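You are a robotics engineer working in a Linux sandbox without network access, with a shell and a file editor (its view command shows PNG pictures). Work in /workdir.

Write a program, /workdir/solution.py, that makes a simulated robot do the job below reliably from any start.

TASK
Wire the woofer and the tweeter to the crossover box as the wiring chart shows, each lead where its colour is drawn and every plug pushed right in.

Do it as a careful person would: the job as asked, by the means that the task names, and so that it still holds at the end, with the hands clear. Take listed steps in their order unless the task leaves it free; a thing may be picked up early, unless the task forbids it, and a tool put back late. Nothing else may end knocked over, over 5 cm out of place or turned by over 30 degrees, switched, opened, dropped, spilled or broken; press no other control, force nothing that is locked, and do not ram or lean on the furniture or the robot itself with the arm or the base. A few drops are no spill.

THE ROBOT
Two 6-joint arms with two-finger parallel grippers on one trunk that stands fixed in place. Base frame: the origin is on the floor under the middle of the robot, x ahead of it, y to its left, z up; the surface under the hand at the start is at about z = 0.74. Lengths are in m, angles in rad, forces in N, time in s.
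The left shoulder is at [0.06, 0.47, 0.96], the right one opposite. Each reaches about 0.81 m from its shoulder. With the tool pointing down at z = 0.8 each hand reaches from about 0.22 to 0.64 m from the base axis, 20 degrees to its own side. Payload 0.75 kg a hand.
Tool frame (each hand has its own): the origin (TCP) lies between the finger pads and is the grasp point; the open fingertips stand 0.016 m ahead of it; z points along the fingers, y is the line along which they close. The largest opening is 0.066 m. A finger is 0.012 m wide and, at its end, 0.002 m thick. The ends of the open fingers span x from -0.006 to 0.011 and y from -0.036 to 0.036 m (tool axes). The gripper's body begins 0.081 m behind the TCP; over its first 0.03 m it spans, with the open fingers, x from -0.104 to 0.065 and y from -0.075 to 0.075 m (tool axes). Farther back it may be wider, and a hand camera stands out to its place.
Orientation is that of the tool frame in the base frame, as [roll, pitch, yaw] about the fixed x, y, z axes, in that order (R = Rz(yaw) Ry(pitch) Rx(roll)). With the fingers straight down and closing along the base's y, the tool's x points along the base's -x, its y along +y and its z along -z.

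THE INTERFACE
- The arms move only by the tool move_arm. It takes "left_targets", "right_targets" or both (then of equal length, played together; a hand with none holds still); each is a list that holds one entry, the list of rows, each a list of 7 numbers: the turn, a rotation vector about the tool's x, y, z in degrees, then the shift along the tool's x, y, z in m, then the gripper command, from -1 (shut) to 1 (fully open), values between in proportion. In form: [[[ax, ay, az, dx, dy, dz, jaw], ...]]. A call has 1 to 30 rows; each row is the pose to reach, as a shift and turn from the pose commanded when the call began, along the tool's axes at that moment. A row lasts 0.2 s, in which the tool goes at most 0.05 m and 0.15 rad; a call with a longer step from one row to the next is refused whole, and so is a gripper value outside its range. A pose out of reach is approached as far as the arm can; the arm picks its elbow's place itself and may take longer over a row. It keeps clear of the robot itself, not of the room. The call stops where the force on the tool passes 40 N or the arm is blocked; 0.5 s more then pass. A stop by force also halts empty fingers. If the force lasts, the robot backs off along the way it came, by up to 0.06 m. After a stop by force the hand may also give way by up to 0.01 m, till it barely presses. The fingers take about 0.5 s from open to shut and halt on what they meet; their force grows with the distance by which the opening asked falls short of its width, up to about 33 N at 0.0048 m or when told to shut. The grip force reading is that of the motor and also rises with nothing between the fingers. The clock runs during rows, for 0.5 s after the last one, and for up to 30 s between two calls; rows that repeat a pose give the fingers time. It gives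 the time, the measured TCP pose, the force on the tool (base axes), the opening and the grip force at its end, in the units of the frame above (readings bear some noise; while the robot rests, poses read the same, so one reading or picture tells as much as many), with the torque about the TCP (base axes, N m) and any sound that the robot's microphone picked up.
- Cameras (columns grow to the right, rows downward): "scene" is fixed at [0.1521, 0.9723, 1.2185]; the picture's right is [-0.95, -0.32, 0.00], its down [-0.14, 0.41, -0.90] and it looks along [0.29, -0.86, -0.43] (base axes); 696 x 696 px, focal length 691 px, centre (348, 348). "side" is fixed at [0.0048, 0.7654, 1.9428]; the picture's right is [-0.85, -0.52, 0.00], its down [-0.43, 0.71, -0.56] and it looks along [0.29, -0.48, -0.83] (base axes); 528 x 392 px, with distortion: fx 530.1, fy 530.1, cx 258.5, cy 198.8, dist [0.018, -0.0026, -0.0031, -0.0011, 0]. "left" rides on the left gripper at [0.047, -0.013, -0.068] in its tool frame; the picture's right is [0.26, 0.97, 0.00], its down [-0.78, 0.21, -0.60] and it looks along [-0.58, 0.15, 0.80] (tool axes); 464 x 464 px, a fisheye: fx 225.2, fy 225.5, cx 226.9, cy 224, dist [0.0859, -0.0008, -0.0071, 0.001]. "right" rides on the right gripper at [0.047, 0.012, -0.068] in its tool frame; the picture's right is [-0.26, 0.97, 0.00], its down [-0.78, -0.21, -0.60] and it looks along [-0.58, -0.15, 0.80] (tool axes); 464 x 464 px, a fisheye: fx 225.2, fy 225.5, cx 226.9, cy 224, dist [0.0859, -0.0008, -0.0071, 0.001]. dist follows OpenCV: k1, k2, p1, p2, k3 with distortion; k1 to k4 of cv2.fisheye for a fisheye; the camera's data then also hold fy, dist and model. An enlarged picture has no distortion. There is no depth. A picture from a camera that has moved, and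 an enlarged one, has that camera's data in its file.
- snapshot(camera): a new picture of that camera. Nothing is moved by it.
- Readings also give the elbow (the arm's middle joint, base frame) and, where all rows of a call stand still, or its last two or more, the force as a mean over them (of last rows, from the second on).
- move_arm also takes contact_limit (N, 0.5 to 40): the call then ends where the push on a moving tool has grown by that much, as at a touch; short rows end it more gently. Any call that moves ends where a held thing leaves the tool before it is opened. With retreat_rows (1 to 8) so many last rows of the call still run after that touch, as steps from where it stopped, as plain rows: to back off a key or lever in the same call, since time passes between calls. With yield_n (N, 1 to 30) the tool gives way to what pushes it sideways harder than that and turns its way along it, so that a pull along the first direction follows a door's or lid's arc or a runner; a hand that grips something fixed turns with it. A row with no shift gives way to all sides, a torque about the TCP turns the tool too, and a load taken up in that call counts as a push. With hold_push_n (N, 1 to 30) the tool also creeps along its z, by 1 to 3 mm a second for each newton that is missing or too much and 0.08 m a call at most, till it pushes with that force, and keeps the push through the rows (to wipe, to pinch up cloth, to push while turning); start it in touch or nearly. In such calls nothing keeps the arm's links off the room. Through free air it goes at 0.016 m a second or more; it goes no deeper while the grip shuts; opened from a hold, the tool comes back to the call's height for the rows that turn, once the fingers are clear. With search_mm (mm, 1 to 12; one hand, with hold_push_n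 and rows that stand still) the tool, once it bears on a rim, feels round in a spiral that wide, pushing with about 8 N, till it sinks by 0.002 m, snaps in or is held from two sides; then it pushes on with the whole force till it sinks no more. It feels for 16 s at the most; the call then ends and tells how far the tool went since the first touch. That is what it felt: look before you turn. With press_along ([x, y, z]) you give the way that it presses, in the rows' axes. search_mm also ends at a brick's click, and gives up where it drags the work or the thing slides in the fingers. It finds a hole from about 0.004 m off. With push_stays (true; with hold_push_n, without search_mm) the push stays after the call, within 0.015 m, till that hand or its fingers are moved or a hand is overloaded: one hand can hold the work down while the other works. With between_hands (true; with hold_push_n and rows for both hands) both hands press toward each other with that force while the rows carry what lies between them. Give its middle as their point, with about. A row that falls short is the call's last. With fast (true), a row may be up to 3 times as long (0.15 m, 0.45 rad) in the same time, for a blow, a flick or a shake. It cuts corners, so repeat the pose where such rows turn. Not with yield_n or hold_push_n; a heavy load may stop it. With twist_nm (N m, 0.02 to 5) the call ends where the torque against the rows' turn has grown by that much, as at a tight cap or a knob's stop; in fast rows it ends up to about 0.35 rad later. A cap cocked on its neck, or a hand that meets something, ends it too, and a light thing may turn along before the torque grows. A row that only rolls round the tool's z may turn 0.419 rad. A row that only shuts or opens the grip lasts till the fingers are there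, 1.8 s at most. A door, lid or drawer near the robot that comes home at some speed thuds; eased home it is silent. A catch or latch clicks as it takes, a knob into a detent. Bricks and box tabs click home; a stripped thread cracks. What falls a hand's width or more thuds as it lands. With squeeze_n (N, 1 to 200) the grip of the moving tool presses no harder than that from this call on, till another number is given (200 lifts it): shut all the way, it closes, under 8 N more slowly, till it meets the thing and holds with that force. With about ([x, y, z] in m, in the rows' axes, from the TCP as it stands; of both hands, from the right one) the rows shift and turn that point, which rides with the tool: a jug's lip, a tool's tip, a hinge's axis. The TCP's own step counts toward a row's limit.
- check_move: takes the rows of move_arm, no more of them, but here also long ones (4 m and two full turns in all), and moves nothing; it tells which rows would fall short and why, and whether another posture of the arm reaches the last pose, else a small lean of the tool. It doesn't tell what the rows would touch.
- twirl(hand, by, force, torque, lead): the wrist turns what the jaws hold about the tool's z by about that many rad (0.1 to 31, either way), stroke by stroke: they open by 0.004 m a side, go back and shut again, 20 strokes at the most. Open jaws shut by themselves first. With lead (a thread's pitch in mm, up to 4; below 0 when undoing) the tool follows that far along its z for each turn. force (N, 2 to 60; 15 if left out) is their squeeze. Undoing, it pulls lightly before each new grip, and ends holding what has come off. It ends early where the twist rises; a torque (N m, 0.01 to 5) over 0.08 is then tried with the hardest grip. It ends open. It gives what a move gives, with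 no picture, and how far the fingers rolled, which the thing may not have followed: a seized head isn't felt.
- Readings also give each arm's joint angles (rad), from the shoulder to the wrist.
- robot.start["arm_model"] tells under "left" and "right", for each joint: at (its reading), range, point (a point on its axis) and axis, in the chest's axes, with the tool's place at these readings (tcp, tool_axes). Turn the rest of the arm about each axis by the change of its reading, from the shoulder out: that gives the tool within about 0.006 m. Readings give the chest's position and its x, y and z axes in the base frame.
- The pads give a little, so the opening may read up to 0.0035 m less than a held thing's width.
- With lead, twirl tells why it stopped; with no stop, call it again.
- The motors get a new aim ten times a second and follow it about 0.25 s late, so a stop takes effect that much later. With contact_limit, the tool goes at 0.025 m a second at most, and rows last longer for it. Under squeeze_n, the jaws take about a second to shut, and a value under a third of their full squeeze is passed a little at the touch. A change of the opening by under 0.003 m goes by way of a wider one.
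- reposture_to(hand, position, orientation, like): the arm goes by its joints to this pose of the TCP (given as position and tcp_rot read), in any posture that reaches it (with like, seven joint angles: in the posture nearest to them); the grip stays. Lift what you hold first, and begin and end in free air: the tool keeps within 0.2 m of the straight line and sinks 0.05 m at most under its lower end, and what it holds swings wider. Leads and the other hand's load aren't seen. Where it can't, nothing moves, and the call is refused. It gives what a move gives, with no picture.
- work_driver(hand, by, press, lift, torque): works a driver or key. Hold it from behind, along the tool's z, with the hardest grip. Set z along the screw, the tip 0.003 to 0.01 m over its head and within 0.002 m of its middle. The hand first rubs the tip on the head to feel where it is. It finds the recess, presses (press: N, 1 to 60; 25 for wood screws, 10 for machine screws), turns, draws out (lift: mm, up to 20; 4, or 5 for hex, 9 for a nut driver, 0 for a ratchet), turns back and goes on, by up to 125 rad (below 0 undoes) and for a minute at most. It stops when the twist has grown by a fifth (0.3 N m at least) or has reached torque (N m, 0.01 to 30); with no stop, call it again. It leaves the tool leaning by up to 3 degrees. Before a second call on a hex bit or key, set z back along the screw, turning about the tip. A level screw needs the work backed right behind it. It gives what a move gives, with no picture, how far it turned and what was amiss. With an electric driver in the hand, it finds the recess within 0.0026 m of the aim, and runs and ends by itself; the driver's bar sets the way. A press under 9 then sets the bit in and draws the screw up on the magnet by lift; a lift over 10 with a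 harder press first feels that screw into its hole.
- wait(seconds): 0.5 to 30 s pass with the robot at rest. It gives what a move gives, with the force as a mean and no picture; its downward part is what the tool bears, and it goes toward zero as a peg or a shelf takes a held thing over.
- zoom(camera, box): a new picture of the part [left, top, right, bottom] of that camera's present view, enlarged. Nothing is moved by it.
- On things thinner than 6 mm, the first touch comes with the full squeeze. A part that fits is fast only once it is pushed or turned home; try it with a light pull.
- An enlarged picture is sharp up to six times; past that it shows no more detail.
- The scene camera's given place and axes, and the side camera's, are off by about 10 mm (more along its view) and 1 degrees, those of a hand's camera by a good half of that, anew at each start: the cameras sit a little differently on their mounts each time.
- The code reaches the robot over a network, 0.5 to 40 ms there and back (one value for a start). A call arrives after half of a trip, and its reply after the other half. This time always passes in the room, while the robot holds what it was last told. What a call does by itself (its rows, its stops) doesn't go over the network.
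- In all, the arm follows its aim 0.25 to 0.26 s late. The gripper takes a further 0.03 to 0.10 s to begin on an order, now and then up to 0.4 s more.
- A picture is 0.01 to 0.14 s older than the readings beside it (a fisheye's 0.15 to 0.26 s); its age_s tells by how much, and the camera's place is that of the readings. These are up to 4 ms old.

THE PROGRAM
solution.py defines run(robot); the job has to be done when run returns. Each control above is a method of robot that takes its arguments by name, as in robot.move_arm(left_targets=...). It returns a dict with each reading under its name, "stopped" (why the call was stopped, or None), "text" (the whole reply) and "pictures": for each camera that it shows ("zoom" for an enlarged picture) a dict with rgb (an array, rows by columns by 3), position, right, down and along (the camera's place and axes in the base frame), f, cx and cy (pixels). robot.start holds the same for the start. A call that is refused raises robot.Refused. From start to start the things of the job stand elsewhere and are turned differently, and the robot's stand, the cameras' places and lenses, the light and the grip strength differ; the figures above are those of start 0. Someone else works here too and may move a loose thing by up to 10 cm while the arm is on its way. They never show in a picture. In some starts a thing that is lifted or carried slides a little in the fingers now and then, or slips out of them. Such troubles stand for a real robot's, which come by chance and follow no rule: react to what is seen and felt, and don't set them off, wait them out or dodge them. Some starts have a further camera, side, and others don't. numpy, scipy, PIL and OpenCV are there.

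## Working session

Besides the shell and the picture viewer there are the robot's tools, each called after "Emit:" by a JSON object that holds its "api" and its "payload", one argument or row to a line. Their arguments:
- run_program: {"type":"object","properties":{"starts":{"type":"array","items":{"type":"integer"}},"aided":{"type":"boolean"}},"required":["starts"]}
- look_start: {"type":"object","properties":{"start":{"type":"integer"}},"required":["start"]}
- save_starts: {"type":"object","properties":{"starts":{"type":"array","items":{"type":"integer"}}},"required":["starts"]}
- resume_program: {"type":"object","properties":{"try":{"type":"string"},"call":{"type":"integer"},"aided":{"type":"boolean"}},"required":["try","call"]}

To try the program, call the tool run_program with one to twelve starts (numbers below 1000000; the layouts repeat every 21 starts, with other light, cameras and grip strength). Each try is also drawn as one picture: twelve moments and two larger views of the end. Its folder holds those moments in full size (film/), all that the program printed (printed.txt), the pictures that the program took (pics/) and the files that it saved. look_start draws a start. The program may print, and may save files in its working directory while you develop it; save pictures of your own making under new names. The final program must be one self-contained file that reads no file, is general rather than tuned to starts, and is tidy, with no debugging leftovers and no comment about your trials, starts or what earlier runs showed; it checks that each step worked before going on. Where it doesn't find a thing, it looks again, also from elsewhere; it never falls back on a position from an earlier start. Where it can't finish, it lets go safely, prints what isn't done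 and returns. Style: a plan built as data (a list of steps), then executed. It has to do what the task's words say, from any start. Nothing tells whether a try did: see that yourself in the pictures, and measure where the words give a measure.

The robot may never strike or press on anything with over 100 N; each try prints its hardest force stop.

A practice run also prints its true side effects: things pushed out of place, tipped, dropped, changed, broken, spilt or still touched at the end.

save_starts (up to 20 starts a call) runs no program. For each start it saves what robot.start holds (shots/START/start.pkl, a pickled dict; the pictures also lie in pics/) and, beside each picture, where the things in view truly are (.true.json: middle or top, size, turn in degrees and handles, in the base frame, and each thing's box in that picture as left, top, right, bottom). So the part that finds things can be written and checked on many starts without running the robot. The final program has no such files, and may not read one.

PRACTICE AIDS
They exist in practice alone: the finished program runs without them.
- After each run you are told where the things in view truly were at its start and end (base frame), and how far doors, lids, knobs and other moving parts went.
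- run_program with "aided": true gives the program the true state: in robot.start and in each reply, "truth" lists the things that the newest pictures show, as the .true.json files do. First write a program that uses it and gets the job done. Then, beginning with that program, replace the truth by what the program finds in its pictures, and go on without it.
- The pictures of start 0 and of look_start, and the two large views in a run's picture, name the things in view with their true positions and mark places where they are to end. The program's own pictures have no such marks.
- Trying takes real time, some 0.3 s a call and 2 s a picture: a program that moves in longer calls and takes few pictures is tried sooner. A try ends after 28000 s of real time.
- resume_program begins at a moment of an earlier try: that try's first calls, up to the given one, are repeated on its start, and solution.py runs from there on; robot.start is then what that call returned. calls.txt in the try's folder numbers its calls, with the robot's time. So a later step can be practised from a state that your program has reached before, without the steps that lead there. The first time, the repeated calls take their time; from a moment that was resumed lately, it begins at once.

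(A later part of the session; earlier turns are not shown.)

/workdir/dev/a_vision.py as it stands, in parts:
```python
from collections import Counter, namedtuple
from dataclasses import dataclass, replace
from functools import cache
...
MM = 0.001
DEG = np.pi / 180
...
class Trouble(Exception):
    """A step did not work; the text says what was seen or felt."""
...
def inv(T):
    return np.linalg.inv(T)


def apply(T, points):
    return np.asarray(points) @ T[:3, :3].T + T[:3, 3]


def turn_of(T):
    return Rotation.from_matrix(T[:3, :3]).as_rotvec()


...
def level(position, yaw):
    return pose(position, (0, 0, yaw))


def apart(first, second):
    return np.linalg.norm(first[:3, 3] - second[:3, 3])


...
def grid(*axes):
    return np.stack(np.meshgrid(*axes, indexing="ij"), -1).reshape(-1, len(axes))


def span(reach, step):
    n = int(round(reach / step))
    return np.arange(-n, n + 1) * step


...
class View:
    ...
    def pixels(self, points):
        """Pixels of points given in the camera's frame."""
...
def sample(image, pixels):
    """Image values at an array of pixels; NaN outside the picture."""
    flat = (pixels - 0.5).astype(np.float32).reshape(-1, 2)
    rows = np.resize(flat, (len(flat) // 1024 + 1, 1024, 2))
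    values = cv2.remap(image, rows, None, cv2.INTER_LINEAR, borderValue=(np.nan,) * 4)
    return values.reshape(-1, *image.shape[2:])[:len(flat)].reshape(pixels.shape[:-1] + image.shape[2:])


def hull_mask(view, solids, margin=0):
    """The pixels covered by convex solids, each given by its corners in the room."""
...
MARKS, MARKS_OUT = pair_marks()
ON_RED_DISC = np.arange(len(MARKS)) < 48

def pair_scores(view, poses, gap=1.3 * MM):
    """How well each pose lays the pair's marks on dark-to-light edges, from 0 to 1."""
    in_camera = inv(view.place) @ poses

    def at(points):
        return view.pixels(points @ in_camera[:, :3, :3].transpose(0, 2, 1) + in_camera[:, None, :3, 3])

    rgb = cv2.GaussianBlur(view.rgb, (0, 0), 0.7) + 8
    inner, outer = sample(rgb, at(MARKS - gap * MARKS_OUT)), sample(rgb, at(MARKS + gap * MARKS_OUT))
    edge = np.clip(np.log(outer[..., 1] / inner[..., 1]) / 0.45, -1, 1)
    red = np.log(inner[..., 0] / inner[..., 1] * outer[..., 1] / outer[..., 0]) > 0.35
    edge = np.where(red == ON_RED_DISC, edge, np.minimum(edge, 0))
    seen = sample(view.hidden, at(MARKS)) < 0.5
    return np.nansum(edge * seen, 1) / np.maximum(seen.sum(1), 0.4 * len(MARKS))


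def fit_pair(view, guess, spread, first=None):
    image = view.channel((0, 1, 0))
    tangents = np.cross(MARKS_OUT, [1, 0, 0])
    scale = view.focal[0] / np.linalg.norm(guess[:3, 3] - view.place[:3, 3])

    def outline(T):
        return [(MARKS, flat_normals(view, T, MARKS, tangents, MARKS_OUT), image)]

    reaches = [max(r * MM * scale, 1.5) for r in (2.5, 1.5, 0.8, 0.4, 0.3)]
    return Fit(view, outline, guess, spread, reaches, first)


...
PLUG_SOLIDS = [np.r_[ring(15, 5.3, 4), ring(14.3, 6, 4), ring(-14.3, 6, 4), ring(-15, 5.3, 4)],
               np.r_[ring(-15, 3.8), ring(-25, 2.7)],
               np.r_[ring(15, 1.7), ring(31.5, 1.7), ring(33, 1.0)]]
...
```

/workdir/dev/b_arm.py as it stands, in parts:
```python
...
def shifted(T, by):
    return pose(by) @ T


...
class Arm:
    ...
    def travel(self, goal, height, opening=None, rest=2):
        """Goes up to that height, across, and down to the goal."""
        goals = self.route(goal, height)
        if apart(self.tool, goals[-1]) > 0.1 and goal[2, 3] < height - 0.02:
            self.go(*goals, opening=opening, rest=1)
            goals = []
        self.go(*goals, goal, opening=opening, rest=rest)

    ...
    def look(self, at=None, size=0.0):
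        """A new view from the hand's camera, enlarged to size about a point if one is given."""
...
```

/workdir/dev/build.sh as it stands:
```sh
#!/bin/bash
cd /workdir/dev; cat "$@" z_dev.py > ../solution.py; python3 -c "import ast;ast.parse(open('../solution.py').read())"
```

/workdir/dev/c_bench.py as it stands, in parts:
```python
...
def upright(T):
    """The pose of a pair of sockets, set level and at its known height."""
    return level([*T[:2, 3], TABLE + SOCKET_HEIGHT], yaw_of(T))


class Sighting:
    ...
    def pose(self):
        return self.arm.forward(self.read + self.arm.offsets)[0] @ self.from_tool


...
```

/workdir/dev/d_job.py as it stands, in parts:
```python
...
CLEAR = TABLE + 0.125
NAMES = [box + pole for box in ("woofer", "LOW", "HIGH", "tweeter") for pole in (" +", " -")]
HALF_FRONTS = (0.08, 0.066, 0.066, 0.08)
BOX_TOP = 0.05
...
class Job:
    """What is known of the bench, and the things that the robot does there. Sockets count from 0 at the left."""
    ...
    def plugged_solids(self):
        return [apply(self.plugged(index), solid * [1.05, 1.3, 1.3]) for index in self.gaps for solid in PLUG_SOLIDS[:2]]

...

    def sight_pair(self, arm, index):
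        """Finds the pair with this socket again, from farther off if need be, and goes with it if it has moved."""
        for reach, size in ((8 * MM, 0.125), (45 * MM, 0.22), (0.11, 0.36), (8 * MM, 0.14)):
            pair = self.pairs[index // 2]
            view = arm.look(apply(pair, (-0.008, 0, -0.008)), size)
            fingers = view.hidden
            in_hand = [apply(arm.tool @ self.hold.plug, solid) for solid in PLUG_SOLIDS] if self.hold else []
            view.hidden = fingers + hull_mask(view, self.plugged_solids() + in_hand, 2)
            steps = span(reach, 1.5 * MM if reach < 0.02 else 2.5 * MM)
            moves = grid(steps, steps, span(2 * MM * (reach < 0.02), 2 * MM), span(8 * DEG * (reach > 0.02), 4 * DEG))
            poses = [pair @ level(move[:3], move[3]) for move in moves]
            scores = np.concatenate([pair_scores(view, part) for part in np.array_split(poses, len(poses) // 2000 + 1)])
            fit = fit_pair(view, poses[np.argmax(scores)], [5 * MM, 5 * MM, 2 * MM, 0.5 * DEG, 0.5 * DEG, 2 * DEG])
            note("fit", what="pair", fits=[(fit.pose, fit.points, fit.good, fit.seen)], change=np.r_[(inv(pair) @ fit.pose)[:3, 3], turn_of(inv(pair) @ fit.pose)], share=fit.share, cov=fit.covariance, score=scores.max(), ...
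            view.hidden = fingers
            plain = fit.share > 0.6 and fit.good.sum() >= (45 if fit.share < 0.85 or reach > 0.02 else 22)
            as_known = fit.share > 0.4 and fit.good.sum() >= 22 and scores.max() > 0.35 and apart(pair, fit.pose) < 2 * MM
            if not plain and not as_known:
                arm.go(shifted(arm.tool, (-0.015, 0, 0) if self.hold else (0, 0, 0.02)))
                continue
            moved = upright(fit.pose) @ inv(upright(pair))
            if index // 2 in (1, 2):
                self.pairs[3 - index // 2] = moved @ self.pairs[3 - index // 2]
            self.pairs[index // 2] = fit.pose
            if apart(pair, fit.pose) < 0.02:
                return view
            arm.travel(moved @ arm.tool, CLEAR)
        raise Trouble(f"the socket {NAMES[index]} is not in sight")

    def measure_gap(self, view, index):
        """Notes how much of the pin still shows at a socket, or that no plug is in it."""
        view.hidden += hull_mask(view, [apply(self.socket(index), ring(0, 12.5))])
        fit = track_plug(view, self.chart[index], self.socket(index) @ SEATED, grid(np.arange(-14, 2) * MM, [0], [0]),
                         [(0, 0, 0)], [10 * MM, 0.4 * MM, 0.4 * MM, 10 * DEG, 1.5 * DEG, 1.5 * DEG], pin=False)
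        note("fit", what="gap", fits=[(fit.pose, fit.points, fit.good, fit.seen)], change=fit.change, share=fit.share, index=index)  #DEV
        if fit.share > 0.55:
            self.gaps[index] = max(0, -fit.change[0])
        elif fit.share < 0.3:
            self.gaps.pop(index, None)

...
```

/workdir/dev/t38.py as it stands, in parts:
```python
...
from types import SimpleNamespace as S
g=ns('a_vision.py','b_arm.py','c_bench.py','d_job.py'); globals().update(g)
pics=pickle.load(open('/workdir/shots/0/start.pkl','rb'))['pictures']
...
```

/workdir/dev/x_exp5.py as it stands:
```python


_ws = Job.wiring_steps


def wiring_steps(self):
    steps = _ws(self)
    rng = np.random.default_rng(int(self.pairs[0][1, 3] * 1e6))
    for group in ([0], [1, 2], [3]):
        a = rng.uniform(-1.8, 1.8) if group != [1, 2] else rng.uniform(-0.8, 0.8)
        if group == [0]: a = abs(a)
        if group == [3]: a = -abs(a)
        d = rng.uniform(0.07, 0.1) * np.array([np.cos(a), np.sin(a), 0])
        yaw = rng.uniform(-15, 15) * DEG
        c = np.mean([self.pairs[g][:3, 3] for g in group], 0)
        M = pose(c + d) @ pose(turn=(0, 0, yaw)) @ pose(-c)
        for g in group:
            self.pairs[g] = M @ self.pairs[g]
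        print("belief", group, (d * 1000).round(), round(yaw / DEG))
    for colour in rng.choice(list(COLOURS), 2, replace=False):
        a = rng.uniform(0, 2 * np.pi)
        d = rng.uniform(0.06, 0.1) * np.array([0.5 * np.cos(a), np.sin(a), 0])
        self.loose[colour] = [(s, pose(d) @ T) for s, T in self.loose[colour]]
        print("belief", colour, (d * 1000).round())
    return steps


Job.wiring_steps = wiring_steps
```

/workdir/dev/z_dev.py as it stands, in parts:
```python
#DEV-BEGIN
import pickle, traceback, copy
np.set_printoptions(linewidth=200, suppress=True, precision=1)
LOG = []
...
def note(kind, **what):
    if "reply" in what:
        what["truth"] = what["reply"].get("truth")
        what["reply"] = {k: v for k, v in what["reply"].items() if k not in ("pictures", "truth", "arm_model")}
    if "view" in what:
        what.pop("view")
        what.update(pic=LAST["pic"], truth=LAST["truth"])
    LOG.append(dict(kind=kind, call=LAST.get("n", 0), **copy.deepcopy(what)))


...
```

```bash
cd /workdir/dev; mkdir -p old/022; cp a_vision.py b_arm.py c_bench.py d_job.py old/022/; python3 - <<'E'
s=open('d_job.py').read()
old=s[s.index("    def sight_pair(self, arm, index):"):s.index("    def measure_gap(self, view, index):")]
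new='''    def seek_pair(self, view, own, reach):
        """The pose in a view of the pair with this number, within reach of where it was; None if it does not show."""
        pair, near = self.pairs[own], reach < 0.01
        steps = span(reach, 1.5 * MM if near else 2.5 * MM)
        moves = grid(steps, steps, span(2 * MM * near, 2 * MM), span(0 if near else min(6 * reach, 0.4), 5 * DEG))
        poses = np.array([pair @ level(move[:3], move[3]) for move in moves])
        scores = pair_scores(view, poses)
        if reach > 0.1 and own in CROSSOVER:
            scores += 0.5 * pair_scores(view, poses @ inv(pair) @ self.pairs[3 - own])
        fit = fit_pair(view, poses[np.argmax(scores)], [5 * MM, 5 * MM, 2 * MM, 0.5 * DEG, 0.5 * DEG, 2 * DEG])
        note("fit", what="pair", fits=[(fit.pose, fit.points, fit.good, fit.seen)], change=np.r_[(inv(pair) @ fit.pose)[:3, 3], turn_of(inv(pair) @ fit.pose)], share=fit.share, cov=fit.covariance, score=scores.max(), pose=fit.pose, index=own)  #DEV
        plain = fit.share > 0.6 and fit.good.sum() >= (22 if near and fit.share >= 0.85 else 45)
        as_known = fit.share > 0.4 and fit.good.sum() >= 22 and scores.max() > 0.35 and apart(pair, fit.pose) < 2 * MM
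        return fit.pose if plain or as_known else None

    def sight_pair(self, arm, index):
        """Finds the pair with this socket again, from farther off if need be, and goes with it if it has moved."""
        own = index // 2
        stand = inv(upright(self.pairs[own])) @ arm.tool
        for back, reach, size in ((0, 8 * MM, 0.125), (0.015, 20 * MM, 0.18), (0.1, 0.11, 0.36), (0.01, 8 * MM, 0.14)):
            pair = self.pairs[own]
            if back:
                arm.travel(shifted(upright(pair) @ stand, (-back, 0, min(back, 0.04))), CLEAR)
            view = arm.look(apply(pair, (-0.008, 0, -0.008)), size)
            fingers = view.hidden
            in_hand = [apply(arm.tool @ self.hold.plug, solid) for solid in PLUG_SOLIDS] if self.hold else []
            view.hidden = fingers + hull_mask(view, self.plugged_solids() + in_hand, 2)
            found = self.seek_pair(view, own, reach)
            view.hidden = fingers
            if found is None:
                continue
            if own in CROSSOVER:
                self.pairs[3 - own] = upright(found) @ inv(upright(pair)) @ self.pairs[3 - own]
            self.pairs[own] = found
            if reach < 0.1:
                return view
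        raise Trouble(f"the socket {NAMES[index]} is not in sight")

'''
s=s.replace(old,new)
s=s.replace('''HALF_FRONTS = (''','''CROSSOVER = (1, 2)
HALF_FRONTS = (''')
open('d_job.py','w').write(s)
s=open('a_vision.py').read()
old=s[s.index("def pair_scores("):s.index("def fit_pair(")]
new='''def pair_scores(view, poses, gap=1.3 * MM):
    """How well each pose lays the pair's marks on dark-to-light edges, from 0 to 1."""
    rgb, scores = cv2.GaussianBlur(view.rgb, (0, 0), 0.7) + 8, []
    for in_camera in np.array_split(inv(view.place) @ poses, len(poses) // 2000 + 1):
        inner, on_edge, outer = (view.pixels((MARKS + out * MARKS_OUT) @ in_camera[:, :3, :3].transpose(0, 2, 1)
                                             + in_camera[:, None, :3, 3]) for out in (-gap, 0, gap))
        inner, outer, seen = sample(rgb, inner), sample(rgb, outer), sample(view.hidden, on_edge) < 0.5
        edge = np.clip(np.log(outer[..., 1] / inner[..., 1]) / 0.45, -1, 1)
        red = np.log(inner[..., 0] / inner[..., 1] * outer[..., 1] / outer[..., 0]) > 0.35
        edge = np.where(red == ON_RED_DISC, edge, np.minimum(edge, 0))
        scores.append(np.nansum(edge * seen, 1) / np.maximum(seen.sum(1), 0.4 * len(MARKS)))
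    return np.concatenate(scores)


'''
s=s.replace(old,new)
open('a_vision.py','w').write(s)
E
python3 - <<'E'
s=open('/workdir/dev/x_exp5.py').read()
s=s.replace("a = rng.uniform(-1.8, 1.8) if group != [1, 2] else rng.uniform(-0.8, 0.8)","a = rng.uniform(-1.8, 1.8) if group != [1, 2] else rng.choice([-1.5, 1.5, 0])").replace("rng.uniform(-15, 15)","rng.uniform(-18, 18)")
open('/workdir/dev/x_exp5.py','w').write(s)
E
./build.sh a_vision.py b_arm.py c_bench.py d_job.py x_exp5.py
```

```text
(no output)
```

Emit:
{"api": "run_program", "payload": {
  "starts": [110,131,104,113],
  "aided": true
}}

```text
start 110: the program ran to its end; ended at 684 s after 505 calls; force stops 0; side effects: none; picture: runs/024_start110/film.png
truly, at the start (base frame, m): red test lead middle [0.257, 0.287, 0.743]; red plug middle [0.372, 0.287, 0.746], turned -111.0 degrees; red plug middle [0.344, 0.212, 0.746], turned -111.0 degrees; black test lead middle [0.244, 0.102, 0.743]; black plug middle [0.357, 0.125, 0.746], turned -99.0 degrees; black plug middle [0.344, 0.046, 0.746], turned -99.0 degrees; yellow test lead middle [0.273, -0.093, 0.743]; yellow plug middle [0.376, -0.043, 0.746], turned -85.0 degrees; yellow plug middle [0.384, -0.122, 0.746], turned -85.0 degrees; blue test lead middle [0.316, -0.339, 0.743]; blue plug middle [0.384, -0.247, 0.746], turned -57.0 degrees; blue plug middle [0.428, -0.314, 0.746], turned -57.0 degrees; tweeter test box middle [0.55, -0.265, 0.784], turned -90.0 degrees; crossover box middle [0.534, -0.026, 0.782], turned -97.0 degrees; woofer test box middle [0.537, 0.224, 0.784], turned -96.0 degrees
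truly, at the end (base frame, m): red test lead middle [0.356, 0.156, 0.768]; red plug middle [0.451, 0.254, 0.78], turned -95.0 degrees; red plug middle [0.46, 0.074, 0.78], turned -97.0 degrees; black test lead middle [0.35, 0.125, 0.766]; black plug middle [0.446, 0.202, 0.78], turned -94.0 degrees; black plug middle [0.454, 0.023, 0.78], turned -98.0 degrees; yellow test lead middle [0.365, -0.172, 0.763]; yellow plug middle [0.445, -0.053, 0.78], turned -97.0 degrees; yellow plug middle [0.464, -0.291, 0.78], turned -90.0 degrees; blue test lead middle [0.348, -0.173, 0.76]; blue plug middle [0.438, -0.105, 0.78], turned -97.0 degrees; blue plug middle [0.464, -0.239, 0.78], turned -90.0 degrees; thumb nut middle [0.31, -0.585, 0.747], turned -90.0 degrees; grey coil middle [0.39, -0.575, 0.749], turned -65.0 degrees; new diaphragm middle [0.335, 0.605, 0.748], turned -98.0 degrees; cream coil middle [0.485, -0.555, 0.753], turned -105.0 degrees
belief [0] [70. 45.  0.] 10
belief [1, 2] [  5. -73.   0.] -18
belief [3] [ 65. -35.   0.] 9
belief black [ 4. 99.  0.]
belief red [21. 79.  0.]
the red plug in woofer +: a lead pulls at the red plug
the red plug in woofer +: a lead pulls at the red plug
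All eight plugs are right in.

start 131: the program ran to its end; ended at 630 s after 464 calls; force stops 0; side effects: none; picture: runs/024_start131/film.png
truly, at the start (base frame, m): red test lead middle [0.257, 0.287, 0.743]; red plug middle [0.372, 0.287, 0.746], turned -111.0 degrees; red plug middle [0.344, 0.212, 0.746], turned -111.0 degrees; black test lead middle [0.244, 0.102, 0.743]; black plug middle [0.357, 0.125, 0.746], turned -99.0 degrees; black plug middle [0.344, 0.046, 0.746], turned -99.0 degrees; yellow test lead middle [0.273, -0.093, 0.743]; yellow plug middle [0.376, -0.043, 0.746], turned -85.0 degrees; yellow plug middle [0.384, -0.122, 0.746], turned -85.0 degrees; blue test lead middle [0.316, -0.339, 0.743]; blue plug middle [0.384, -0.247, 0.746], turned -57.0 degrees; blue plug middle [0.428, -0.314, 0.746], turned -57.0 degrees; woofer test box middle [0.537, 0.224, 0.784], turned -96.0 degrees; crossover box middle [0.534, -0.026, 0.782], turned -97.0 degrees; tweeter test box middle [0.55, -0.265, 0.784], turned -90.0 degrees
truly, at the end (base frame, m): red test lead middle [0.36, 0.159, 0.759]; red plug middle [0.455, 0.259, 0.78], turned -96.0 degrees; red plug middle [0.46, 0.074, 0.78], turned -97.0 degrees; black test lead middle [0.354, 0.134, 0.762]; black plug middle [0.449, 0.207, 0.78], turned -96.0 degrees; black plug middle [0.453, 0.023, 0.78], turned -97.0 degrees; yellow test lead middle [0.365, -0.172, 0.763]; yellow plug middle [0.444, -0.053, 0.78], turned -97.0 degrees; yellow plug middle [0.464, -0.291, 0.78], turned -90.0 degrees; blue test lead middle [0.348, -0.173, 0.759]; blue plug middle [0.437, -0.104, 0.78], turned -97.0 degrees; blue plug middle [0.464, -0.239, 0.78], turned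 -90.0 degrees; thumb nut middle [0.31, -0.585, 0.747], turned -90.0 degrees; grey coil middle [0.39, -0.575, 0.749], turned -65.0 degrees; new diaphragm middle [0.335, 0.605, 0.748], turned -98.0 degrees; cream coil middle [0.485, -0.555, 0.753], turned -105.0 degrees
belief [0] [24. 94.  0.] 8
belief [1, 2] [97.  0.  0.] -15
belief [3] [ 64. -71.   0.] -13
belief red [ 9. 76.  0.]
belief black [ 8. 58.  0.]
the black plug in LOW -: the black plug is not where it lay
All eight plugs are right in.

start 104: the program ran to its end; ended at 2175 s after 1379 calls; force stops 4, the hardest at 40 N; side effects: none; picture: runs/024_start104/film.png
truly, at the start (base frame, m): red test lead middle [0.282, 0.198, 0.743]; red plug middle [0.37, 0.272, 0.746], turned -70.0 degrees; red plug middle [0.397, 0.197, 0.746], turned -70.0 degrees; black test lead middle [0.255, 0.024, 0.744]; black plug middle [0.355, 0.081, 0.746], turned -77.0 degrees; black plug middle [0.368, 0.004, 0.746], turned -84.0 degrees; yellow test lead middle [0.251, -0.078, 0.743]; yellow plug middle [0.364, -0.074, 0.746], turned -111.0 degrees; yellow plug middle [0.34, -0.154, 0.746], turned -110.0 degrees; blue test lead middle [0.28, -0.221, 0.743]; blue plug middle [0.392, -0.195, 0.746], turned -97.0 degrees; blue plug middle [0.381, -0.275, 0.746], turned -97.0 degrees; crossover box middle [0.537, -0.022, 0.782], turned -88.0 degrees; tweeter test box middle [0.528, -0.282, 0.784], turned -94.0 degrees; woofer test box middle [0.541, 0.237, 0.784], turned -88.0 degrees
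truly, at the end (base frame, m): red test lead middle [0.402, 0.098, 0.768]; red plug middle [0.455, 0.26, 0.78], turned -87.0 degrees; red plug middle [0.453, -0.063, 0.78], turned -88.0 degrees; black test lead middle [0.402, 0.045, 0.772]; black plug middle [0.456, 0.208, 0.78], turned -87.0 degrees; black plug middle [0.455, -0.115, 0.78], turned -88.0 degrees; yellow test lead middle [0.366, -0.306, 0.765]; yellow plug middle [0.465, -0.267, 0.78], turned -90.0 degrees; yellow plug middle [0.397, -0.355, 0.746], turned -85.0 degrees; blue test lead middle [0.361, -0.295, 0.76]; blue plug middle [0.465, -0.319, 0.78], turned -91.0 degrees; blue plug middle [0.266, -0.344, 0.747], turned 92.0 degrees; thumb nut middle [0.31, -0.585, 0.747], turned -90.0 degrees; grey coil middle [0.39, -0.575, 0.749], turned -65.0 degrees; new diaphragm middle [0.335, 0.605, 0.748], turned -98.0 degrees; cream coil middle [0.485, -0.555, 0.753], turned -105.0 degrees
.   0.]
belief red [-40. -46.   0.]
the blue plug in tweeter +: the socket tweeter + is not in sight
the blue plug in tweeter +: the blue plug does not show between the fingers as it should
the blue plug in tweeter +: the blue plug has slid too far in the fingers
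the blue plug in tweeter +: the blue plug has slid too far in the fingers
the yellow plug in tweeter -: the yellow plug has slid too far in the fingers
the yellow plug in tweeter -: the yellow plug is not where it lay
the yellow plug in tweeter -: the yellow plug is not where it lay
the yellow plug in tweeter -: the yellow plug is not where it lay
the blue plug in tweeter +: the blue plug is not where it lay
the blue plug in tweeter +: the fingers do not get round the blue plug
the blue plug in tweeter +: the fingers do not get round the blue plug
the blue plug in tweeter +: the socket tweeter + is not in sight
the yellow plug in tweeter -: the yellow plug could not be made out
the yellow plug in tweeter -: not all yellow plugs are in sight
the yellow plug in tweeter -: not all yellow plugs are in sight
the yellow plug in tweeter -: not all yellow plugs are in sight
a look at LOW: the socket LOW + is not in sight
a look at LOW: the socket LOW + is not in sight
the blue plug in tweeter +: the blue plug is not where it lay
the blue plug in tweeter +: the right arm stopped in row 3 (right hand): the force on the tool passed its limit at 40 N (the readings are from after the stop); the commanded pose is now the measured one
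the blue plug in tweeter +: the right arm stopped in row 3 (right hand): the force on the tool passed its limit at 40 N (the readings are from after the stop); the commanded pose is now the measured one
letting go: the right hand bears on something
the blue plug in tweeter +: the socket tweeter + is not in sight
the yellow plug in tweeter -: the socket tweeter - is not in sight
the yellow plug in tweeter -: the right hand bears on something
the yellow plug in tweeter -: the right arm stopped in row 3 (right hand): the force on the tool passed its limit at 40 N (the readings are from after the stop); the commanded pose is now the measured one
the yellow plug in tweeter -: the right arm stopped in row 3 (right hand): the force on the tool passed its limit at 40 N (the readings are from after the stop); the commanded pose is now the measured one
a look at LOW: the socket LOW + is not in sight
a look at LOW: the socket LOW + is not in sight
Not done: the plugs for tweeter +, tweeter -

start 113: the program ran to its end; ended at 661 s after 486 calls; force stops 0; side effects: none; picture: runs/024_start113/film.png
truly, at the start (base frame, m): red test lead middle [0.257, 0.428, 0.742]; red plug middle [0.37, 0.407, 0.746], turned -121.0 degrees; red plug middle [0.328, 0.338, 0.746], turned -121.0 degrees; black test lead middle [0.279, 0.213, 0.743]; black plug middle [0.393, 0.232, 0.746], turned -101.0 degrees; black plug middle [0.378, 0.153, 0.746], turned -101.0 degrees; yellow test lead middle [0.315, 0.014, 0.743]; yellow plug middle [0.42, 0.06, 0.746], turned -87.0 degrees; yellow plug middle [0.425, -0.02, 0.746], turned -87.0 degrees; blue test lead middle [0.254, -0.055, 0.743]; blue plug middle [0.367, -0.081, 0.746], turned -121.0 degrees; blue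 plug middle [0.322, -0.147, 0.746], turned -125.0 degrees; woofer test box middle [0.575, 0.39, 0.784], turned -89.0 degrees; tweeter test box middle [0.585, -0.105, 0.784], turned -88.0 degrees; crossover box middle [0.582, 0.134, 0.782], turned -94.0 degrees
truly, at the end (base frame, m): red test lead middle [0.393, 0.314, 0.763]; red plug middle [0.489, 0.415, 0.78], turned -89.0 degrees; red plug middle [0.493, 0.214, 0.78], turned -90.0 degrees; black test lead middle [0.395, 0.265, 0.762]; black plug middle [0.489, 0.363, 0.78], turned -89.0 degrees; black plug middle [0.494, 0.162, 0.78], turned -90.0 degrees; yellow test lead middle [0.411, -0.023, 0.758]; yellow plug middle [0.494, 0.086, 0.78], turned -90.0 degrees; yellow plug middle [0.5, -0.135, 0.78], turned -87.0 degrees; blue test lead middle [0.392, -0.031, 0.77]; blue plug middle [0.494, 0.034, 0.78], turned -90.0 degrees; blue plug middle [0.498, -0.083, 0.78], turned -87.0 degrees; thumb nut middle [0.36, -0.435, 0.747], turned -90.0 degrees; thumb nut middle [0.39, -0.51, 0.747], turned -90.0 degrees; grey coil middle [0.44, -0.425, 0.749], turned -65.0 degrees; thumb nut middle [0.46, -0.51, 0.747], turned -90.0 degrees
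belief [0] [-16.  86.   0.] 0
belief [1, 2] [  7. -95.   0.] -4
belief [3] [ 27. -89.   0.] 16
belief yellow [ -0. -66.   0.]
belief black [-3. 64.  0.]
the yellow plug in tweeter -: a lead pulls at the yellow plug
a look at HIGH: the socket HIGH + is not in sight
a look at HIGH: the socket HIGH + is not in sight
a look at LOW: the socket LOW + is not in sight
a look at LOW: the socket LOW + is not in sight
All eight plugs are right in.
```

```bash
cd /workdir/dev; python3 tl.py 024_start113 400 500; cat show.py
```

```text
    420-434 run->[-1.5 -0.3  0.9] push n=11 end [17.8  0.6 -0.1] F [-12.  -1.   1.] minFx -12 owed 8.1
    439 gap 6  0.95 [-0.  -0.1  0.   0.3  0.1 -0.2]
439 t=572 a look at tweeter
    441 gap 6  0.98 [-0.  -0.1 -0.  -2.6  0.   0.7]
    441 gap 7  0.94 [ 0.2 -0.1  0.1  7.4 -0.1 -0. ]
441 t=574 a look at HIGH
    444 pair 2  0.14 [-4.9 -3.3 -0.1 -0.  -0.   0.3]
    446 pair 2  0.53 [  4.8 -15.   -0.3  -0.1  -0.    4.6]
    448 pair 2  0.57 [  4.2 -15.   -0.7   0.    0.    4.6]
    450 pair 2  0.25 [-6.8 -1.   3.   0.  -0.  -0.7]
    450 TROUBLE a look at HIGH: the socket HIGH + is not in sight
452 t=602 a look at HIGH
    454 pair 2  0.26 [-3.7  1.   1.7  0.   0.   0.4]
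    456 pair 2  0.55 [  4.8 -14.6  -0.4  -0.1   0.    4.6]
    458 pair 2  0.53 [  3.7 -15.   -0.5   0.    0.1   4.6]
    460 pair 2  0.17 [-3.2 -3.3 -2.4 -0.   0.   0.3]
    460 TROUBLE a look at HIGH: the socket HIGH + is not in sight
462 t=619 a look at LOW
    464 pair 1  0.13 [-0.2 -3.6 -2.   0.  -0.  -0.6]
    466 pair 1  0.51 [ -6.8 -14.4  -0.2   0.   -0.1   4.4]
    468 pair 1  0.57 [ -7.  -15.3  -0.5  -0.    0.1   4.8]
    470 pair 1  0.22 [-5.4 -2.1 -2.5 -0.  -0.  -0.4]
    470 TROUBLE a look at LOW: the socket LOW + is not in sight
472 t=637 a look at LOW
    474 pair 1  0.08 [ 1.1 -4.4 -0.1 -0.   0.   0.6]
    476 pair 1  0.52 [ -6.2 -15.1  -0.2  -0.1  -0.    4.7]
    478 pair 1  0.54 [ -6.9 -15.2  -0.5   0.    0.    4.9]
    480 pair 1  0.11 [ 1.3 -4.6 -2.2 -0.1 -0.   0.2]
    480 TROUBLE a look at LOW: the socket LOW + is not in sight
482 t=655 a look at woofer
    484 gap 0  0.97 [-0.1 -0.   0.  -5.7  0.   0.3]
    484 gap 1  0.82 [  0.1  -0.1  -0.  -14.6   0.1  -0.4]
484 t=658 the hands clear
t 661.2
"""show.py RUN first last [cols size]: the looks of a run with the fits made on them"""
from tools import *
from types import SimpleNamespace as S
g=ns('a_vision.py')
run=sys.argv[1]
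if not os.path.exists('/workdir/runs/'+run): run=os.path.basename(sorted(glob.glob('/workdir/runs/'+run+'*'))[-1])
L=loadlog(run)
sel=sys.argv[2]
cols=int(sys.argv[3]) if len(sys.argv)>3 else 4; size=int(sys.argv[4]) if len(sys.argv)>4 else 400
looks=[i for i,e in enumerate(L) if e['kind']=='look']
if ':' in sel:
    a,b=sel.split(':'); a=int(a or 0); b=int(b or 10**6)
    pick=looks[a:] if a<0 else [i for i in looks if a<=L[i]['call']<=b]
else: pick=[i for i in looks if str(L[i]['call']) in sel.split(',')]
ims=[]
for i in pick:
    e=L[i]; v=g['View'](pic_of(e),e['tool']@e['mount'])
    v.hidden+=g['hull_mask'](v,g['finger_solids'](e['tool'],e['opening']),1)
    fits=[];txt=f"{e['call']} {e['side']} op{e['opening']*1000:.1f}"
    for f in L[i+1:]:
        if f['kind']=='look': break
        if 'fits' in f:
            fits+=[S(pose=a,points=b,good=c,seen=d) for a,b,c,d in f['fits']]
            if f['kind']=='fit': txt+=f"\n{f['what']} {f['share']:.2f} "+(np.array2string(f['change']*np.r_[[1000]*3,[57.3]*3],precision=1) if 'change' in f else '')
            else: txt+='\n'+' '.join(f"{c} {s:.2f}/{sh:.2f}" for c,s,_,sh in f['found'])
    ims.append(draw(v,fits,hidden=v.hidden,text=txt,gamma=0.7,k=size/464))
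montage(ims,min(cols,len(ims)),size)
print(len(ims),'pictures')
```

```bash
cd /workdir/dev; python3 show.py 024_start113 444:470 4 330
```

```text
12 pictures
```

View /workdir/tmp/m.jpg

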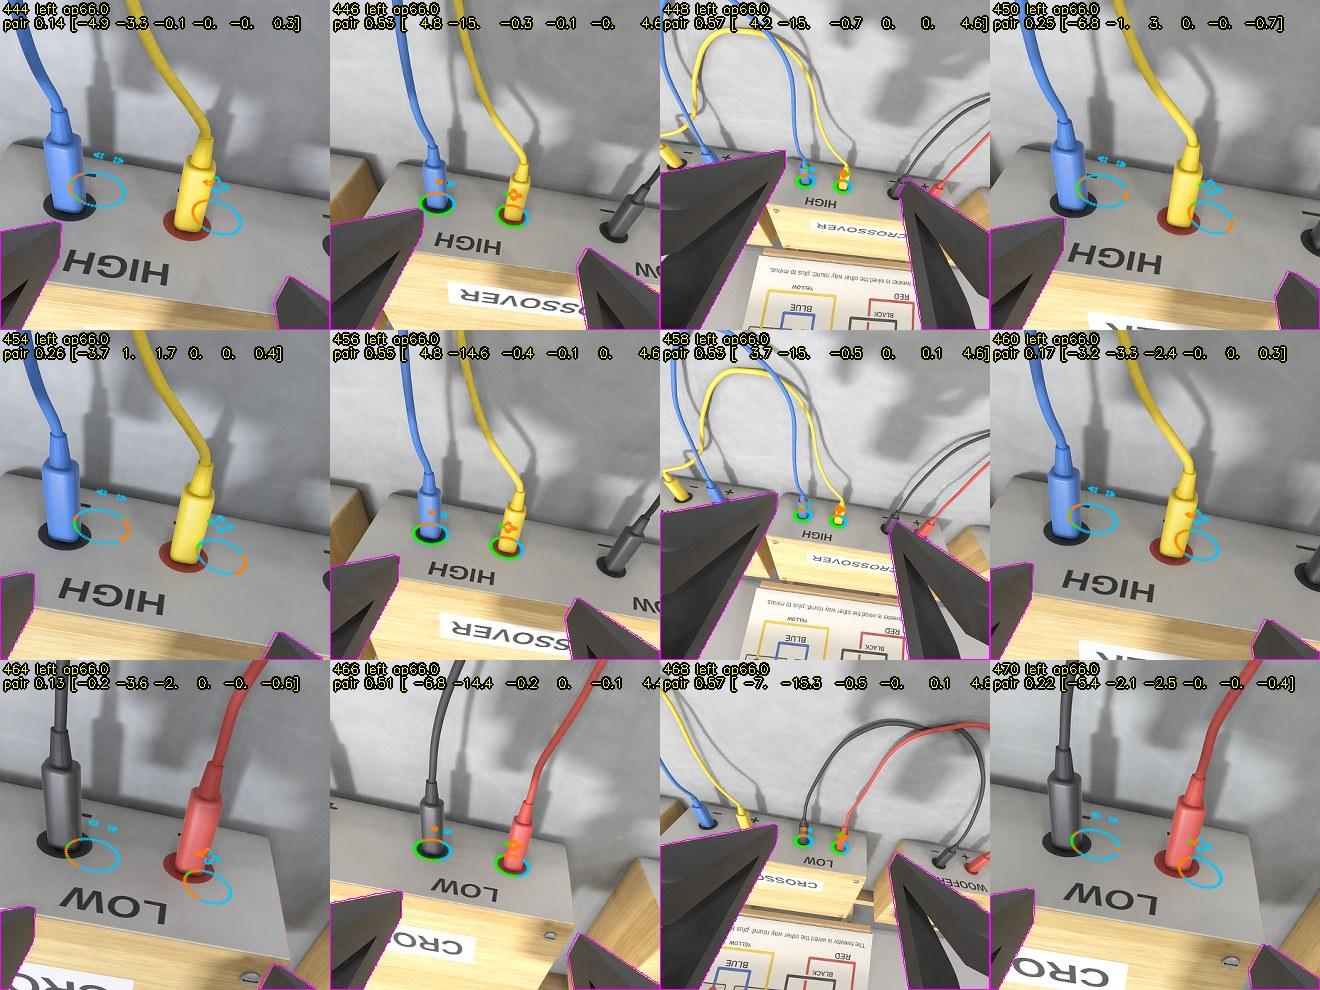

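```bash
cd /workdir/dev; python3 - <<'E'
s=open('d_job.py').read()
old=s[s.index("    def seek_pair(self, view, own, reach):"):s.index("    def measure_gap(self, view, index):")]
new='''    def seek_pair(self, view, own, reach):
        """The pose in a view of the pair with this number, within reach of where it was; None if it does not show."""
        pair, near, view = self.pairs[own], reach < 0.01, copy(view)
        plugs = self.plugged_solids()
        if self.hold:
            in_hand = [apply(self.hold.arm.tool @ self.hold.plug, solid) for solid in PLUG_SOLIDS]
            view.hidden = view.hidden + hull_mask(view, in_hand, 2)
        if near:
            view.hidden = view.hidden + hull_mask(view, plugs, 2)
        steps = span(reach, 1.5 * MM if near else 2.5 * MM)
        moves = grid(steps, steps, span(2 * MM * near, 2 * MM), span(0 if near else min(8 * reach, 0.4), 5 * DEG))
        poses = np.array([pair @ level(move[:3], move[3]) for move in moves])
        scores = pair_scores(view, poses)
        if reach > 0.1 and own in CROSSOVER:
            scores += 0.5 * pair_scores(view, poses @ inv(pair) @ self.pairs[3 - own])
        guess = poses[np.argmax(scores)]
        if not near:
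            view.hidden = view.hidden + hull_mask(view, [apply(guess @ inv(pair), solid) for solid in plugs], 2)
        fit = fit_pair(view, guess, [5 * MM, 5 * MM, 2 * MM, 0.5 * DEG, 0.5 * DEG, 2 * DEG])
        note("fit", what="pair", fits=[(fit.pose, fit.points, fit.good, fit.seen)], change=np.r_[(inv(pair) @ fit.pose)[:3, 3], turn_of(inv(pair) @ fit.pose)], share=fit.share, cov=fit.covariance, score=scores.max(), pose=fit.pose, index=own)  #DEV
        plain = fit.share > 0.6 and fit.good.sum() >= (22 if fit.share >= 0.85 else 45)
        as_known = fit.share > 0.4 and fit.good.sum() >= 22 and scores.max() > 0.35 and apart(pair, fit.pose) < 2 * MM
        within = np.abs(apply(inv(pair), fit.pose[:3, 3])).max() < reach + 4 * MM
        return fit.pose if (plain and within) or as_known else None

    def sight_pair(self, arm, index):
        """Finds the pair with this socket again, from farther off if need be, and goes with it if it has moved."""
        own = index // 2
        stand = inv(upright(self.pairs[own])) @ arm.tool
        for back, reach, size in ((0, 8 * MM, 0.125), (0.015, 20 * MM, 0.18), (0.1, 0.11, 0.36), (0.01, 8 * MM, 0.14)):
            pair = self.pairs[own]
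            if back:
                arm.travel(shifted(upright(pair) @ stand, (-back, 0, min(back, 0.04))), CLEAR)
            view = arm.look(apply(pair, (-0.008, 0, -0.008)), size)
            found = self.seek_pair(view, own, reach)
            if found is not None:
                if own in CROSSOVER:
                    self.pairs[3 - own] = upright(found) @ inv(upright(pair)) @ self.pairs[3 - own]
                self.pairs[own] = found
                if reach < 0.1:
                    return view
        raise Trouble(f"the socket {NAMES[index]} is not in sight")

'''
s=s.replace(old,new)
open('d_job.py','w').write(s)
s=open('a_vision.py').read()
s=s.replace("from dataclasses import","from copy import copy\nfrom dataclasses import")
open('a_vision.py','w').write(s)
s=open('z_dev.py').read()
s=s.replace("import pickle, traceback, copy","import pickle, traceback\nfrom copy import deepcopy").replace("copy.deepcopy","deepcopy")
open('z_dev.py','w').write(s)
E
cat > x_exp6.py <<'E'


_ws = Job.wiring_steps
_connect = Job.connect


def nudge(self, group, d, yaw):
    c = np.mean([self.pairs[g][:3, 3] for g in group], 0)
    M = pose(c + d) @ pose(turn=(0, 0, yaw)) @ pose(-c)
    for g in group:
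        self.pairs[g] = M @ self.pairs[g]
    print("belief", group, (np.array(d) * 1000).round(), round(yaw / DEG))


def wiring_steps(self):
    steps = _ws(self)
    self.rng = rng = np.random.default_rng(int(self.pairs[0][1, 3] * 1e6))
    nudge(self, [1, 2], np.array([0.005, rng.choice([-1, 1]) * rng.uniform(0.09, 0.1), 0]), rng.uniform(-8, 8) * DEG)
    return steps


def connect(self, index):
    _connect(self, index)
    if len(self.gaps) == 8 and not getattr(self, "nudged", 0):
        self.nudged = 1
        for group, size in (([0], 0.07), ([1, 2], 0.018), ([3], 0.04)):
            a = self.rng.uniform(0, 6.3)
            nudge(self, group, size * np.array([np.cos(a), np.sin(a), 0]), self.rng.uniform(-1, 1) * size * 5)


Job.wiring_steps, Job.connect = wiring_steps, connect
E
./build.sh a_vision.py b_arm.py c_bench.py d_job.py x_exp6.py
```

```text
(no output)
```

Emit:
{"api": "run_program", "payload": {
  "starts": [104,113,115,117],
  "aided": true
}}

```text
start 104: the program ran to its end; ended at 597 s after 434 calls; force stops 0; side effects: none; picture: runs/025_start104/film.png
truly, at the start (base frame, m): red test lead middle [0.282, 0.198, 0.743]; red plug middle [0.37, 0.272, 0.746], turned -70.0 degrees; red plug middle [0.397, 0.197, 0.746], turned -70.0 degrees; black test lead middle [0.255, 0.024, 0.744]; black plug middle [0.355, 0.081, 0.746], turned -77.0 degrees; black plug middle [0.368, 0.004, 0.746], turned -84.0 degrees; yellow test lead middle [0.251, -0.078, 0.743]; yellow plug middle [0.364, -0.074, 0.746], turned -111.0 degrees; yellow plug middle [0.34, -0.154, 0.746], turned -110.0 degrees; blue test lead middle [0.28, -0.221, 0.743]; blue plug middle [0.392, -0.195, 0.746], turned -97.0 degrees; blue plug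 middle [0.381, -0.275, 0.746], turned -97.0 degrees; crossover box middle [0.537, -0.022, 0.782], turned -88.0 degrees; tweeter test box middle [0.528, -0.282, 0.784], turned -94.0 degrees; woofer test box middle [0.541, 0.237, 0.784], turned -88.0 degrees
truly, at the end (base frame, m): red test lead middle [0.355, 0.168, 0.757]; red plug middle [0.455, 0.26, 0.78], turned -88.0 degrees; red plug middle [0.448, 0.065, 0.78], turned -88.0 degrees; black test lead middle [0.356, 0.112, 0.76]; black plug middle [0.456, 0.208, 0.78], turned -88.0 degrees; black plug middle [0.45, 0.013, 0.78], turned -88.0 degrees; yellow test lead middle [0.354, -0.175, 0.765]; yellow plug middle [0.453, -0.063, 0.78], turned -87.0 degrees; yellow plug middle [0.44, -0.301, 0.78], turned -94.0 degrees; blue test lead middle [0.349, -0.178, 0.763]; blue plug middle [0.455, -0.115, 0.78], turned -88.0 degrees; blue plug middle [0.444, -0.25, 0.78], turned -94.0 degrees; thumb nut middle [0.31, -0.585, 0.747], turned -90.0 degrees; grey coil middle [0.39, -0.575, 0.749], turned -65.0 degrees; new diaphragm middle [0.335, 0.605, 0.748], turned -98.0 degrees; cream coil middle [0.485, -0.555, 0.753], turned -105.0 degrees
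belief [1, 2] [  5. -95.   0.] -7
belief [0] [-29. -64.   0.] 14
belief [1, 2] [  6. -17.   0.] 3
belief [3] [ 7. 39.  0.] 0
a look at tweeter: the socket tweeter + is not in sight
a look at tweeter: the socket tweeter + is not in sight
All eight plugs are right in.

start 113: the program ran to its end; ended at 596 s after 442 calls; force stops 0; side effects: none; picture: runs/025_start113/film.png
truly, at the start (base frame, m): red test lead middle [0.257, 0.428, 0.742]; red plug middle [0.37, 0.407, 0.746], turned -121.0 degrees; red plug middle [0.328, 0.338, 0.746], turned -121.0 degrees; black test lead middle [0.279, 0.213, 0.743]; black plug middle [0.393, 0.232, 0.746], turned -101.0 degrees; black plug middle [0.378, 0.153, 0.746], turned -101.0 degrees; yellow test lead middle [0.315, 0.014, 0.743]; yellow plug middle [0.42, 0.06, 0.746], turned -87.0 degrees; yellow plug middle [0.425, -0.02, 0.746], turned -87.0 degrees; blue test lead middle [0.254, -0.055, 0.743]; blue plug middle [0.367, -0.081, 0.746], turned -121.0 degrees; blue plug middle [0.322, -0.147, 0.746], turned -125.0 degrees; woofer test box middle [0.575, 0.39, 0.784], turned -89.0 degrees; tweeter test box middle [0.585, -0.105, 0.784], turned -88.0 degrees; crossover box middle [0.582, 0.134, 0.782], turned -94.0 degrees
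truly, at the end (base frame, m): red test lead middle [0.397, 0.323, 0.759]; red plug middle [0.489, 0.415, 0.78], turned -89.0 degrees; red plug middle [0.503, 0.23, 0.78], turned -94.0 degrees; black test lead middle [0.394, 0.272, 0.763]; black plug middle [0.489, 0.363, 0.78], turned -89.0 degrees; black plug middle [0.499, 0.178, 0.78], turned -94.0 degrees; yellow test lead middle [0.409, -0.016, 0.758]; yellow plug middle [0.493, 0.102, 0.78], turned -94.0 degrees; yellow plug middle [0.501, -0.134, 0.78], turned -88.0 degrees; blue test lead middle [0.391, -0.016, 0.759]; blue plug middle [0.489, 0.05, 0.78], turned -94.0 degrees; blue plug middle [0.498, -0.083, 0.78], turned -88.0 degrees; thumb nut middle [0.36, -0.435, 0.747], turned -90.0 degrees; thumb nut middle [0.39, -0.51, 0.747], turned -90.0 degrees; grey coil middle [0.44, -0.425, 0.749], turned -65.0 degrees; thumb nut middle [0.46, -0.51, 0.747], turned -90.0 degrees
belief [1, 2] [ 5. 91.  0.] -4
belief [0] [-70.  -2.   0.] 16
belief [1, 2] [17.  6.  0.] 1
belief [3] [-38. -13.   0.] -5
a look at tweeter: the socket tweeter + is not in sight
a look at tweeter: the socket tweeter + is not in sight
a look at woofer: the socket woofer + is not in sight
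a look at woofer: the socket woofer + is not in sight
All eight plugs are right in.

start 115: the program ran to its end; ended at 707 s after 489 calls; force stops 0; side effects: none; picture: runs/025_start115/film.png
truly, at the start (base frame, m): red test lead middle [0.24, 0.198, 0.741]; red plug middle [0.35, 0.233, 0.746], turned -93.0 degrees; red plug middle [0.346, 0.153, 0.746], turned -93.0 degrees; black test lead middle [0.303, 0.105, 0.743]; black plug middle [0.424, 0.113, 0.746], turned -116.0 degrees; black plug middle [0.389, 0.041, 0.746], turned -116.0 degrees; yellow test lead middle [0.313, -0.079, 0.743]; yellow plug middle [0.422, -0.042, 0.746], turned -91.0 degrees; yellow plug middle [0.42, -0.122, 0.746], turned -91.0 degrees; blue test lead middle [0.36, -0.209, 0.743]; blue plug middle [0.469, -0.171, 0.746], turned -91.0 degrees; blue plug middle [0.467, -0.251, 0.746], turned -91.0 degrees; crossover box middle [0.592, -0.027, 0.782], turned -90.0 degrees; woofer test box middle [0.572, 0.217, 0.784], turned -89.0 degrees
truly, at the end (base frame, m): red test lead middle [0.401, 0.14, 0.761]; red plug middle [0.486, 0.242, 0.78], turned -89.0 degrees; red plug middle [0.513, 0.066, 0.78], turned -92.0 degrees; black test lead middle [0.402, 0.11, 0.768]; black plug middle [0.486, 0.19, 0.78], turned -89.0 degrees; black plug middle [0.511, 0.014, 0.78], turned -92.0 degrees; yellow test lead middle [0.416, -0.183, 0.772]; yellow plug middle [0.509, -0.062, 0.78], turned -91.0 degrees; yellow plug middle [0.504, -0.312, 0.78], turned -92.0 degrees; blue test lead middle [0.406, -0.184, 0.761]; blue plug middle [0.507, -0.114, 0.78], turned -92.0 degrees; blue plug middle [0.505, -0.261, 0.78], turned -91.0 degrees; thumb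 nut middle [0.36, -0.585, 0.747], turned -90.0 degrees; grey coil middle [0.44, -0.575, 0.749], turned -65.0 degrees; new diaphragm middle [0.385, 0.605, 0.748], turned -98.0 degrees; thumb nut middle [0.39, -0.66, 0.747], turned -90.0 degrees
belief [1, 2] [ 5. 91.  0.] -5
belief [0] [ 48. -51.   0.] -2
belief [1, 2] [-1. 18.  0.] 2
belief [3] [-35. -19.   0.] 3
a look at tweeter: the socket tweeter + is not in sight
a look at tweeter: the socket tweeter + is not in sight
a look at tweeter: the socket tweeter + is not in sight
a look at tweeter: the socket tweeter + is not in sight
All eight plugs are right in.

start 117: the program ran to its end; ended at 795 s after 572 calls; force stops 0; side effects: none; picture: runs/025_start117/film.png
truly, at the start (base frame, m): red test lead middle [0.257, 0.286, 0.743]; red plug middle [0.371, 0.278, 0.746], turned -114.0 degrees; red plug middle [0.338, 0.205, 0.746], turned -114.0 degrees; black test lead middle [0.246, 0.054, 0.744]; black plug middle [0.343, 0.114, 0.746], turned -78.0 degrees; black plug middle [0.359, 0.037, 0.746], turned -79.0 degrees; yellow test lead middle [0.256, -0.032, 0.744]; yellow plug middle [0.367, -0.051, 0.746], turned -117.0 degrees; yellow plug middle [0.332, -0.12, 0.746], turned -121.0 degrees; blue test lead middle [0.287, -0.18, 0.743]; blue plug middle [0.401, -0.194, 0.746], turned -117.0 degrees; blue plug middle [0.364, -0.265, 0.746], turned -117.0 degrees; crossover box middle [0.534, -0.027, 0.782], turned -93.0 degrees; tweeter test box middle [0.547, -0.264, 0.784], turned -90.0 degrees; woofer test box middle [0.523, 0.225, 0.784], turned -93.0 degrees
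truly, at the end (base frame, m): red test lead middle [0.395, 0.092, 0.782]; red plug middle [0.421, 0.238, 0.78], turned -85.0 degrees; red plug middle [0.453, 0.066, 0.78], turned -91.0 degrees; black test lead middle [0.336, 0.097, 0.761]; black plug middle [0.423, 0.187, 0.78], turned -88.0 degrees; black plug middle [0.45, 0.015, 0.78], turned -93.0 degrees; yellow test lead middle [0.41, -0.13, 0.778]; yellow plug middle [0.446, -0.061, 0.78], turned -94.0 degrees; yellow plug middle [0.461, -0.289, 0.78], turned -92.0 degrees; blue test lead middle [0.349, -0.178, 0.759]; blue plug middle [0.444, -0.113, 0.78], turned -93.0 degrees; blue plug middle [0.461, -0.238, 0.78], turned -90.0 degrees; thumb nut middle [0.31, -0.585, 0.747], turned -90.0 degrees; grey coil middle [0.39, -0.575, 0.749], turned -65.0 degrees; new diaphragm middle [0.335, 0.605, 0.748], turned -98.0 degrees; cream coil middle [0.485, -0.555, 0.753], turned -105.0 degrees
belief [1, 2] [  5. -92.   0.] 0
the red plug in LOW +: a lead pulls at the red plug
the red plug in LOW +: the left arm fell short
letting go: the left arm fell short
the red plug in woofer +: a lead pulls at the red plug
the yellow plug in HIGH +: a lead pulls at the yellow plug
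belief [0] [-21. -67.   0.] -6
belief [1, 2] [  2. -18.   0.] 4
belief [3] [ 3. 40.  0.] 5
a look at tweeter: the socket tweeter + is not in sight
a look at tweeter: the socket tweeter + is not in sight
a look at woofer: the socket woofer + is not in sight
a look at woofer: the socket woofer + is not in sight
All eight plugs are right in.
```

```bash
cd /workdir/dev; python3 tl.py 025_start117 40 420 | grep -v "run->\|gap"; python3 show.py 025_start104 410:420 4 330
```

```text
46 t=89 the black plug in woofer -
    49 hold left cost 0.09 lean -0 pitch 16 skew 0 op 25 at [336. 111.] 12
89 t=145 the red plug in LOW +
    91 hold left cost 0.47 lean -20 pitch 16 skew 12 op 25 at [332. 205.] -25
    103 tug 8.4 [ 8.  -0.7 -8.5]
    108 TROUBLE the red plug in LOW +: a lead pulls at the red plug
110 t=175 the red plug in LOW +
    112 hold left cost 0.41 lean -10 pitch 26 skew 12 op 25 at [293. 221.] -12
    121 TROUBLE the red plug in LOW +: the left arm fell short
    122 lay [274. 223. 754.] -> [356. 133.]
    125 TROUBLE letting go: the left arm fell short
125 t=197 the red plug in LOW +
    133 hold left cost 0.00 lean 0 pitch 3 skew 0 op 25 at [280. 205.] -27
    142 lay [257. 215. 793.] -> [356. 125.]
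    153 hold left cost 0.33 lean -10 pitch 26 skew 0 op 25 at [364. 123.] -8
    172 pair 1  0.04 [-4.9  5.  -2.1 -0.   0.   0.3]
    174 pair 1  0.07 [17.1 -2.  -0.2 -0.   0.   6.2]
200 t=321 the black plug in LOW -
    202 hold left cost 0.17 lean -10 pitch 16 skew 0 op 25 at [309. 110.] -36
243 t=375 the red plug in woofer +
    247 hold left cost 0.09 lean -0 pitch 16 skew 0 op 25 at [334. 163.] 45
    258 tug 17.2 [ 13.3   6.9 -10.2]
    263 TROUBLE the red plug in woofer +: a lead pulls at the red plug
265 t=409 the red plug in woofer +
    267 hold left cost 0.09 lean -0 pitch 16 skew 0 op 25 at [321. 148.] 47
    290 pair 0  0.07 [-7.9 -7.6 -2.4 -0.  -0.  -1. ]
315 t=464 the yellow plug in HIGH +
    317 hold left cost 0.52 lean -20 pitch 21 skew 0 op 25 at [325.  57.] -47
    321 follow  yellow 0.62 [-0.9  0.3  0.7  0.2  0.9 -1. ]
    324 follow  yellow 0.61 [-1.4 -0.7  0.5  0.7  0.2  0.3]
    329 tug 8.1 [ 5.2 -0.6 -7.9]
    334 TROUBLE the yellow plug in HIGH +: a lead pulls at the yellow plug
336 t=498 the yellow plug in HIGH +
    338 hold left cost 0.53 lean -20 pitch 21 skew 0 op 25 at [326.  60.] -49
    356 tug 7.9 [ 5.4  0.4 -7.1]
    357 tug 6.0 [ 1.1  7.5 -2.3]
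    358 tug 6.6 [ 1.1  8.3 -2.6]
    359 tug 7.6 [ 0.3 10.9 -2.8]
390 t=560 the blue plug in tweeter +
    393 hold right cost 0.09 lean 0 pitch 16 skew 0 op 25 at [ 354. -265.] -28
t 795.1
4 pictures
```

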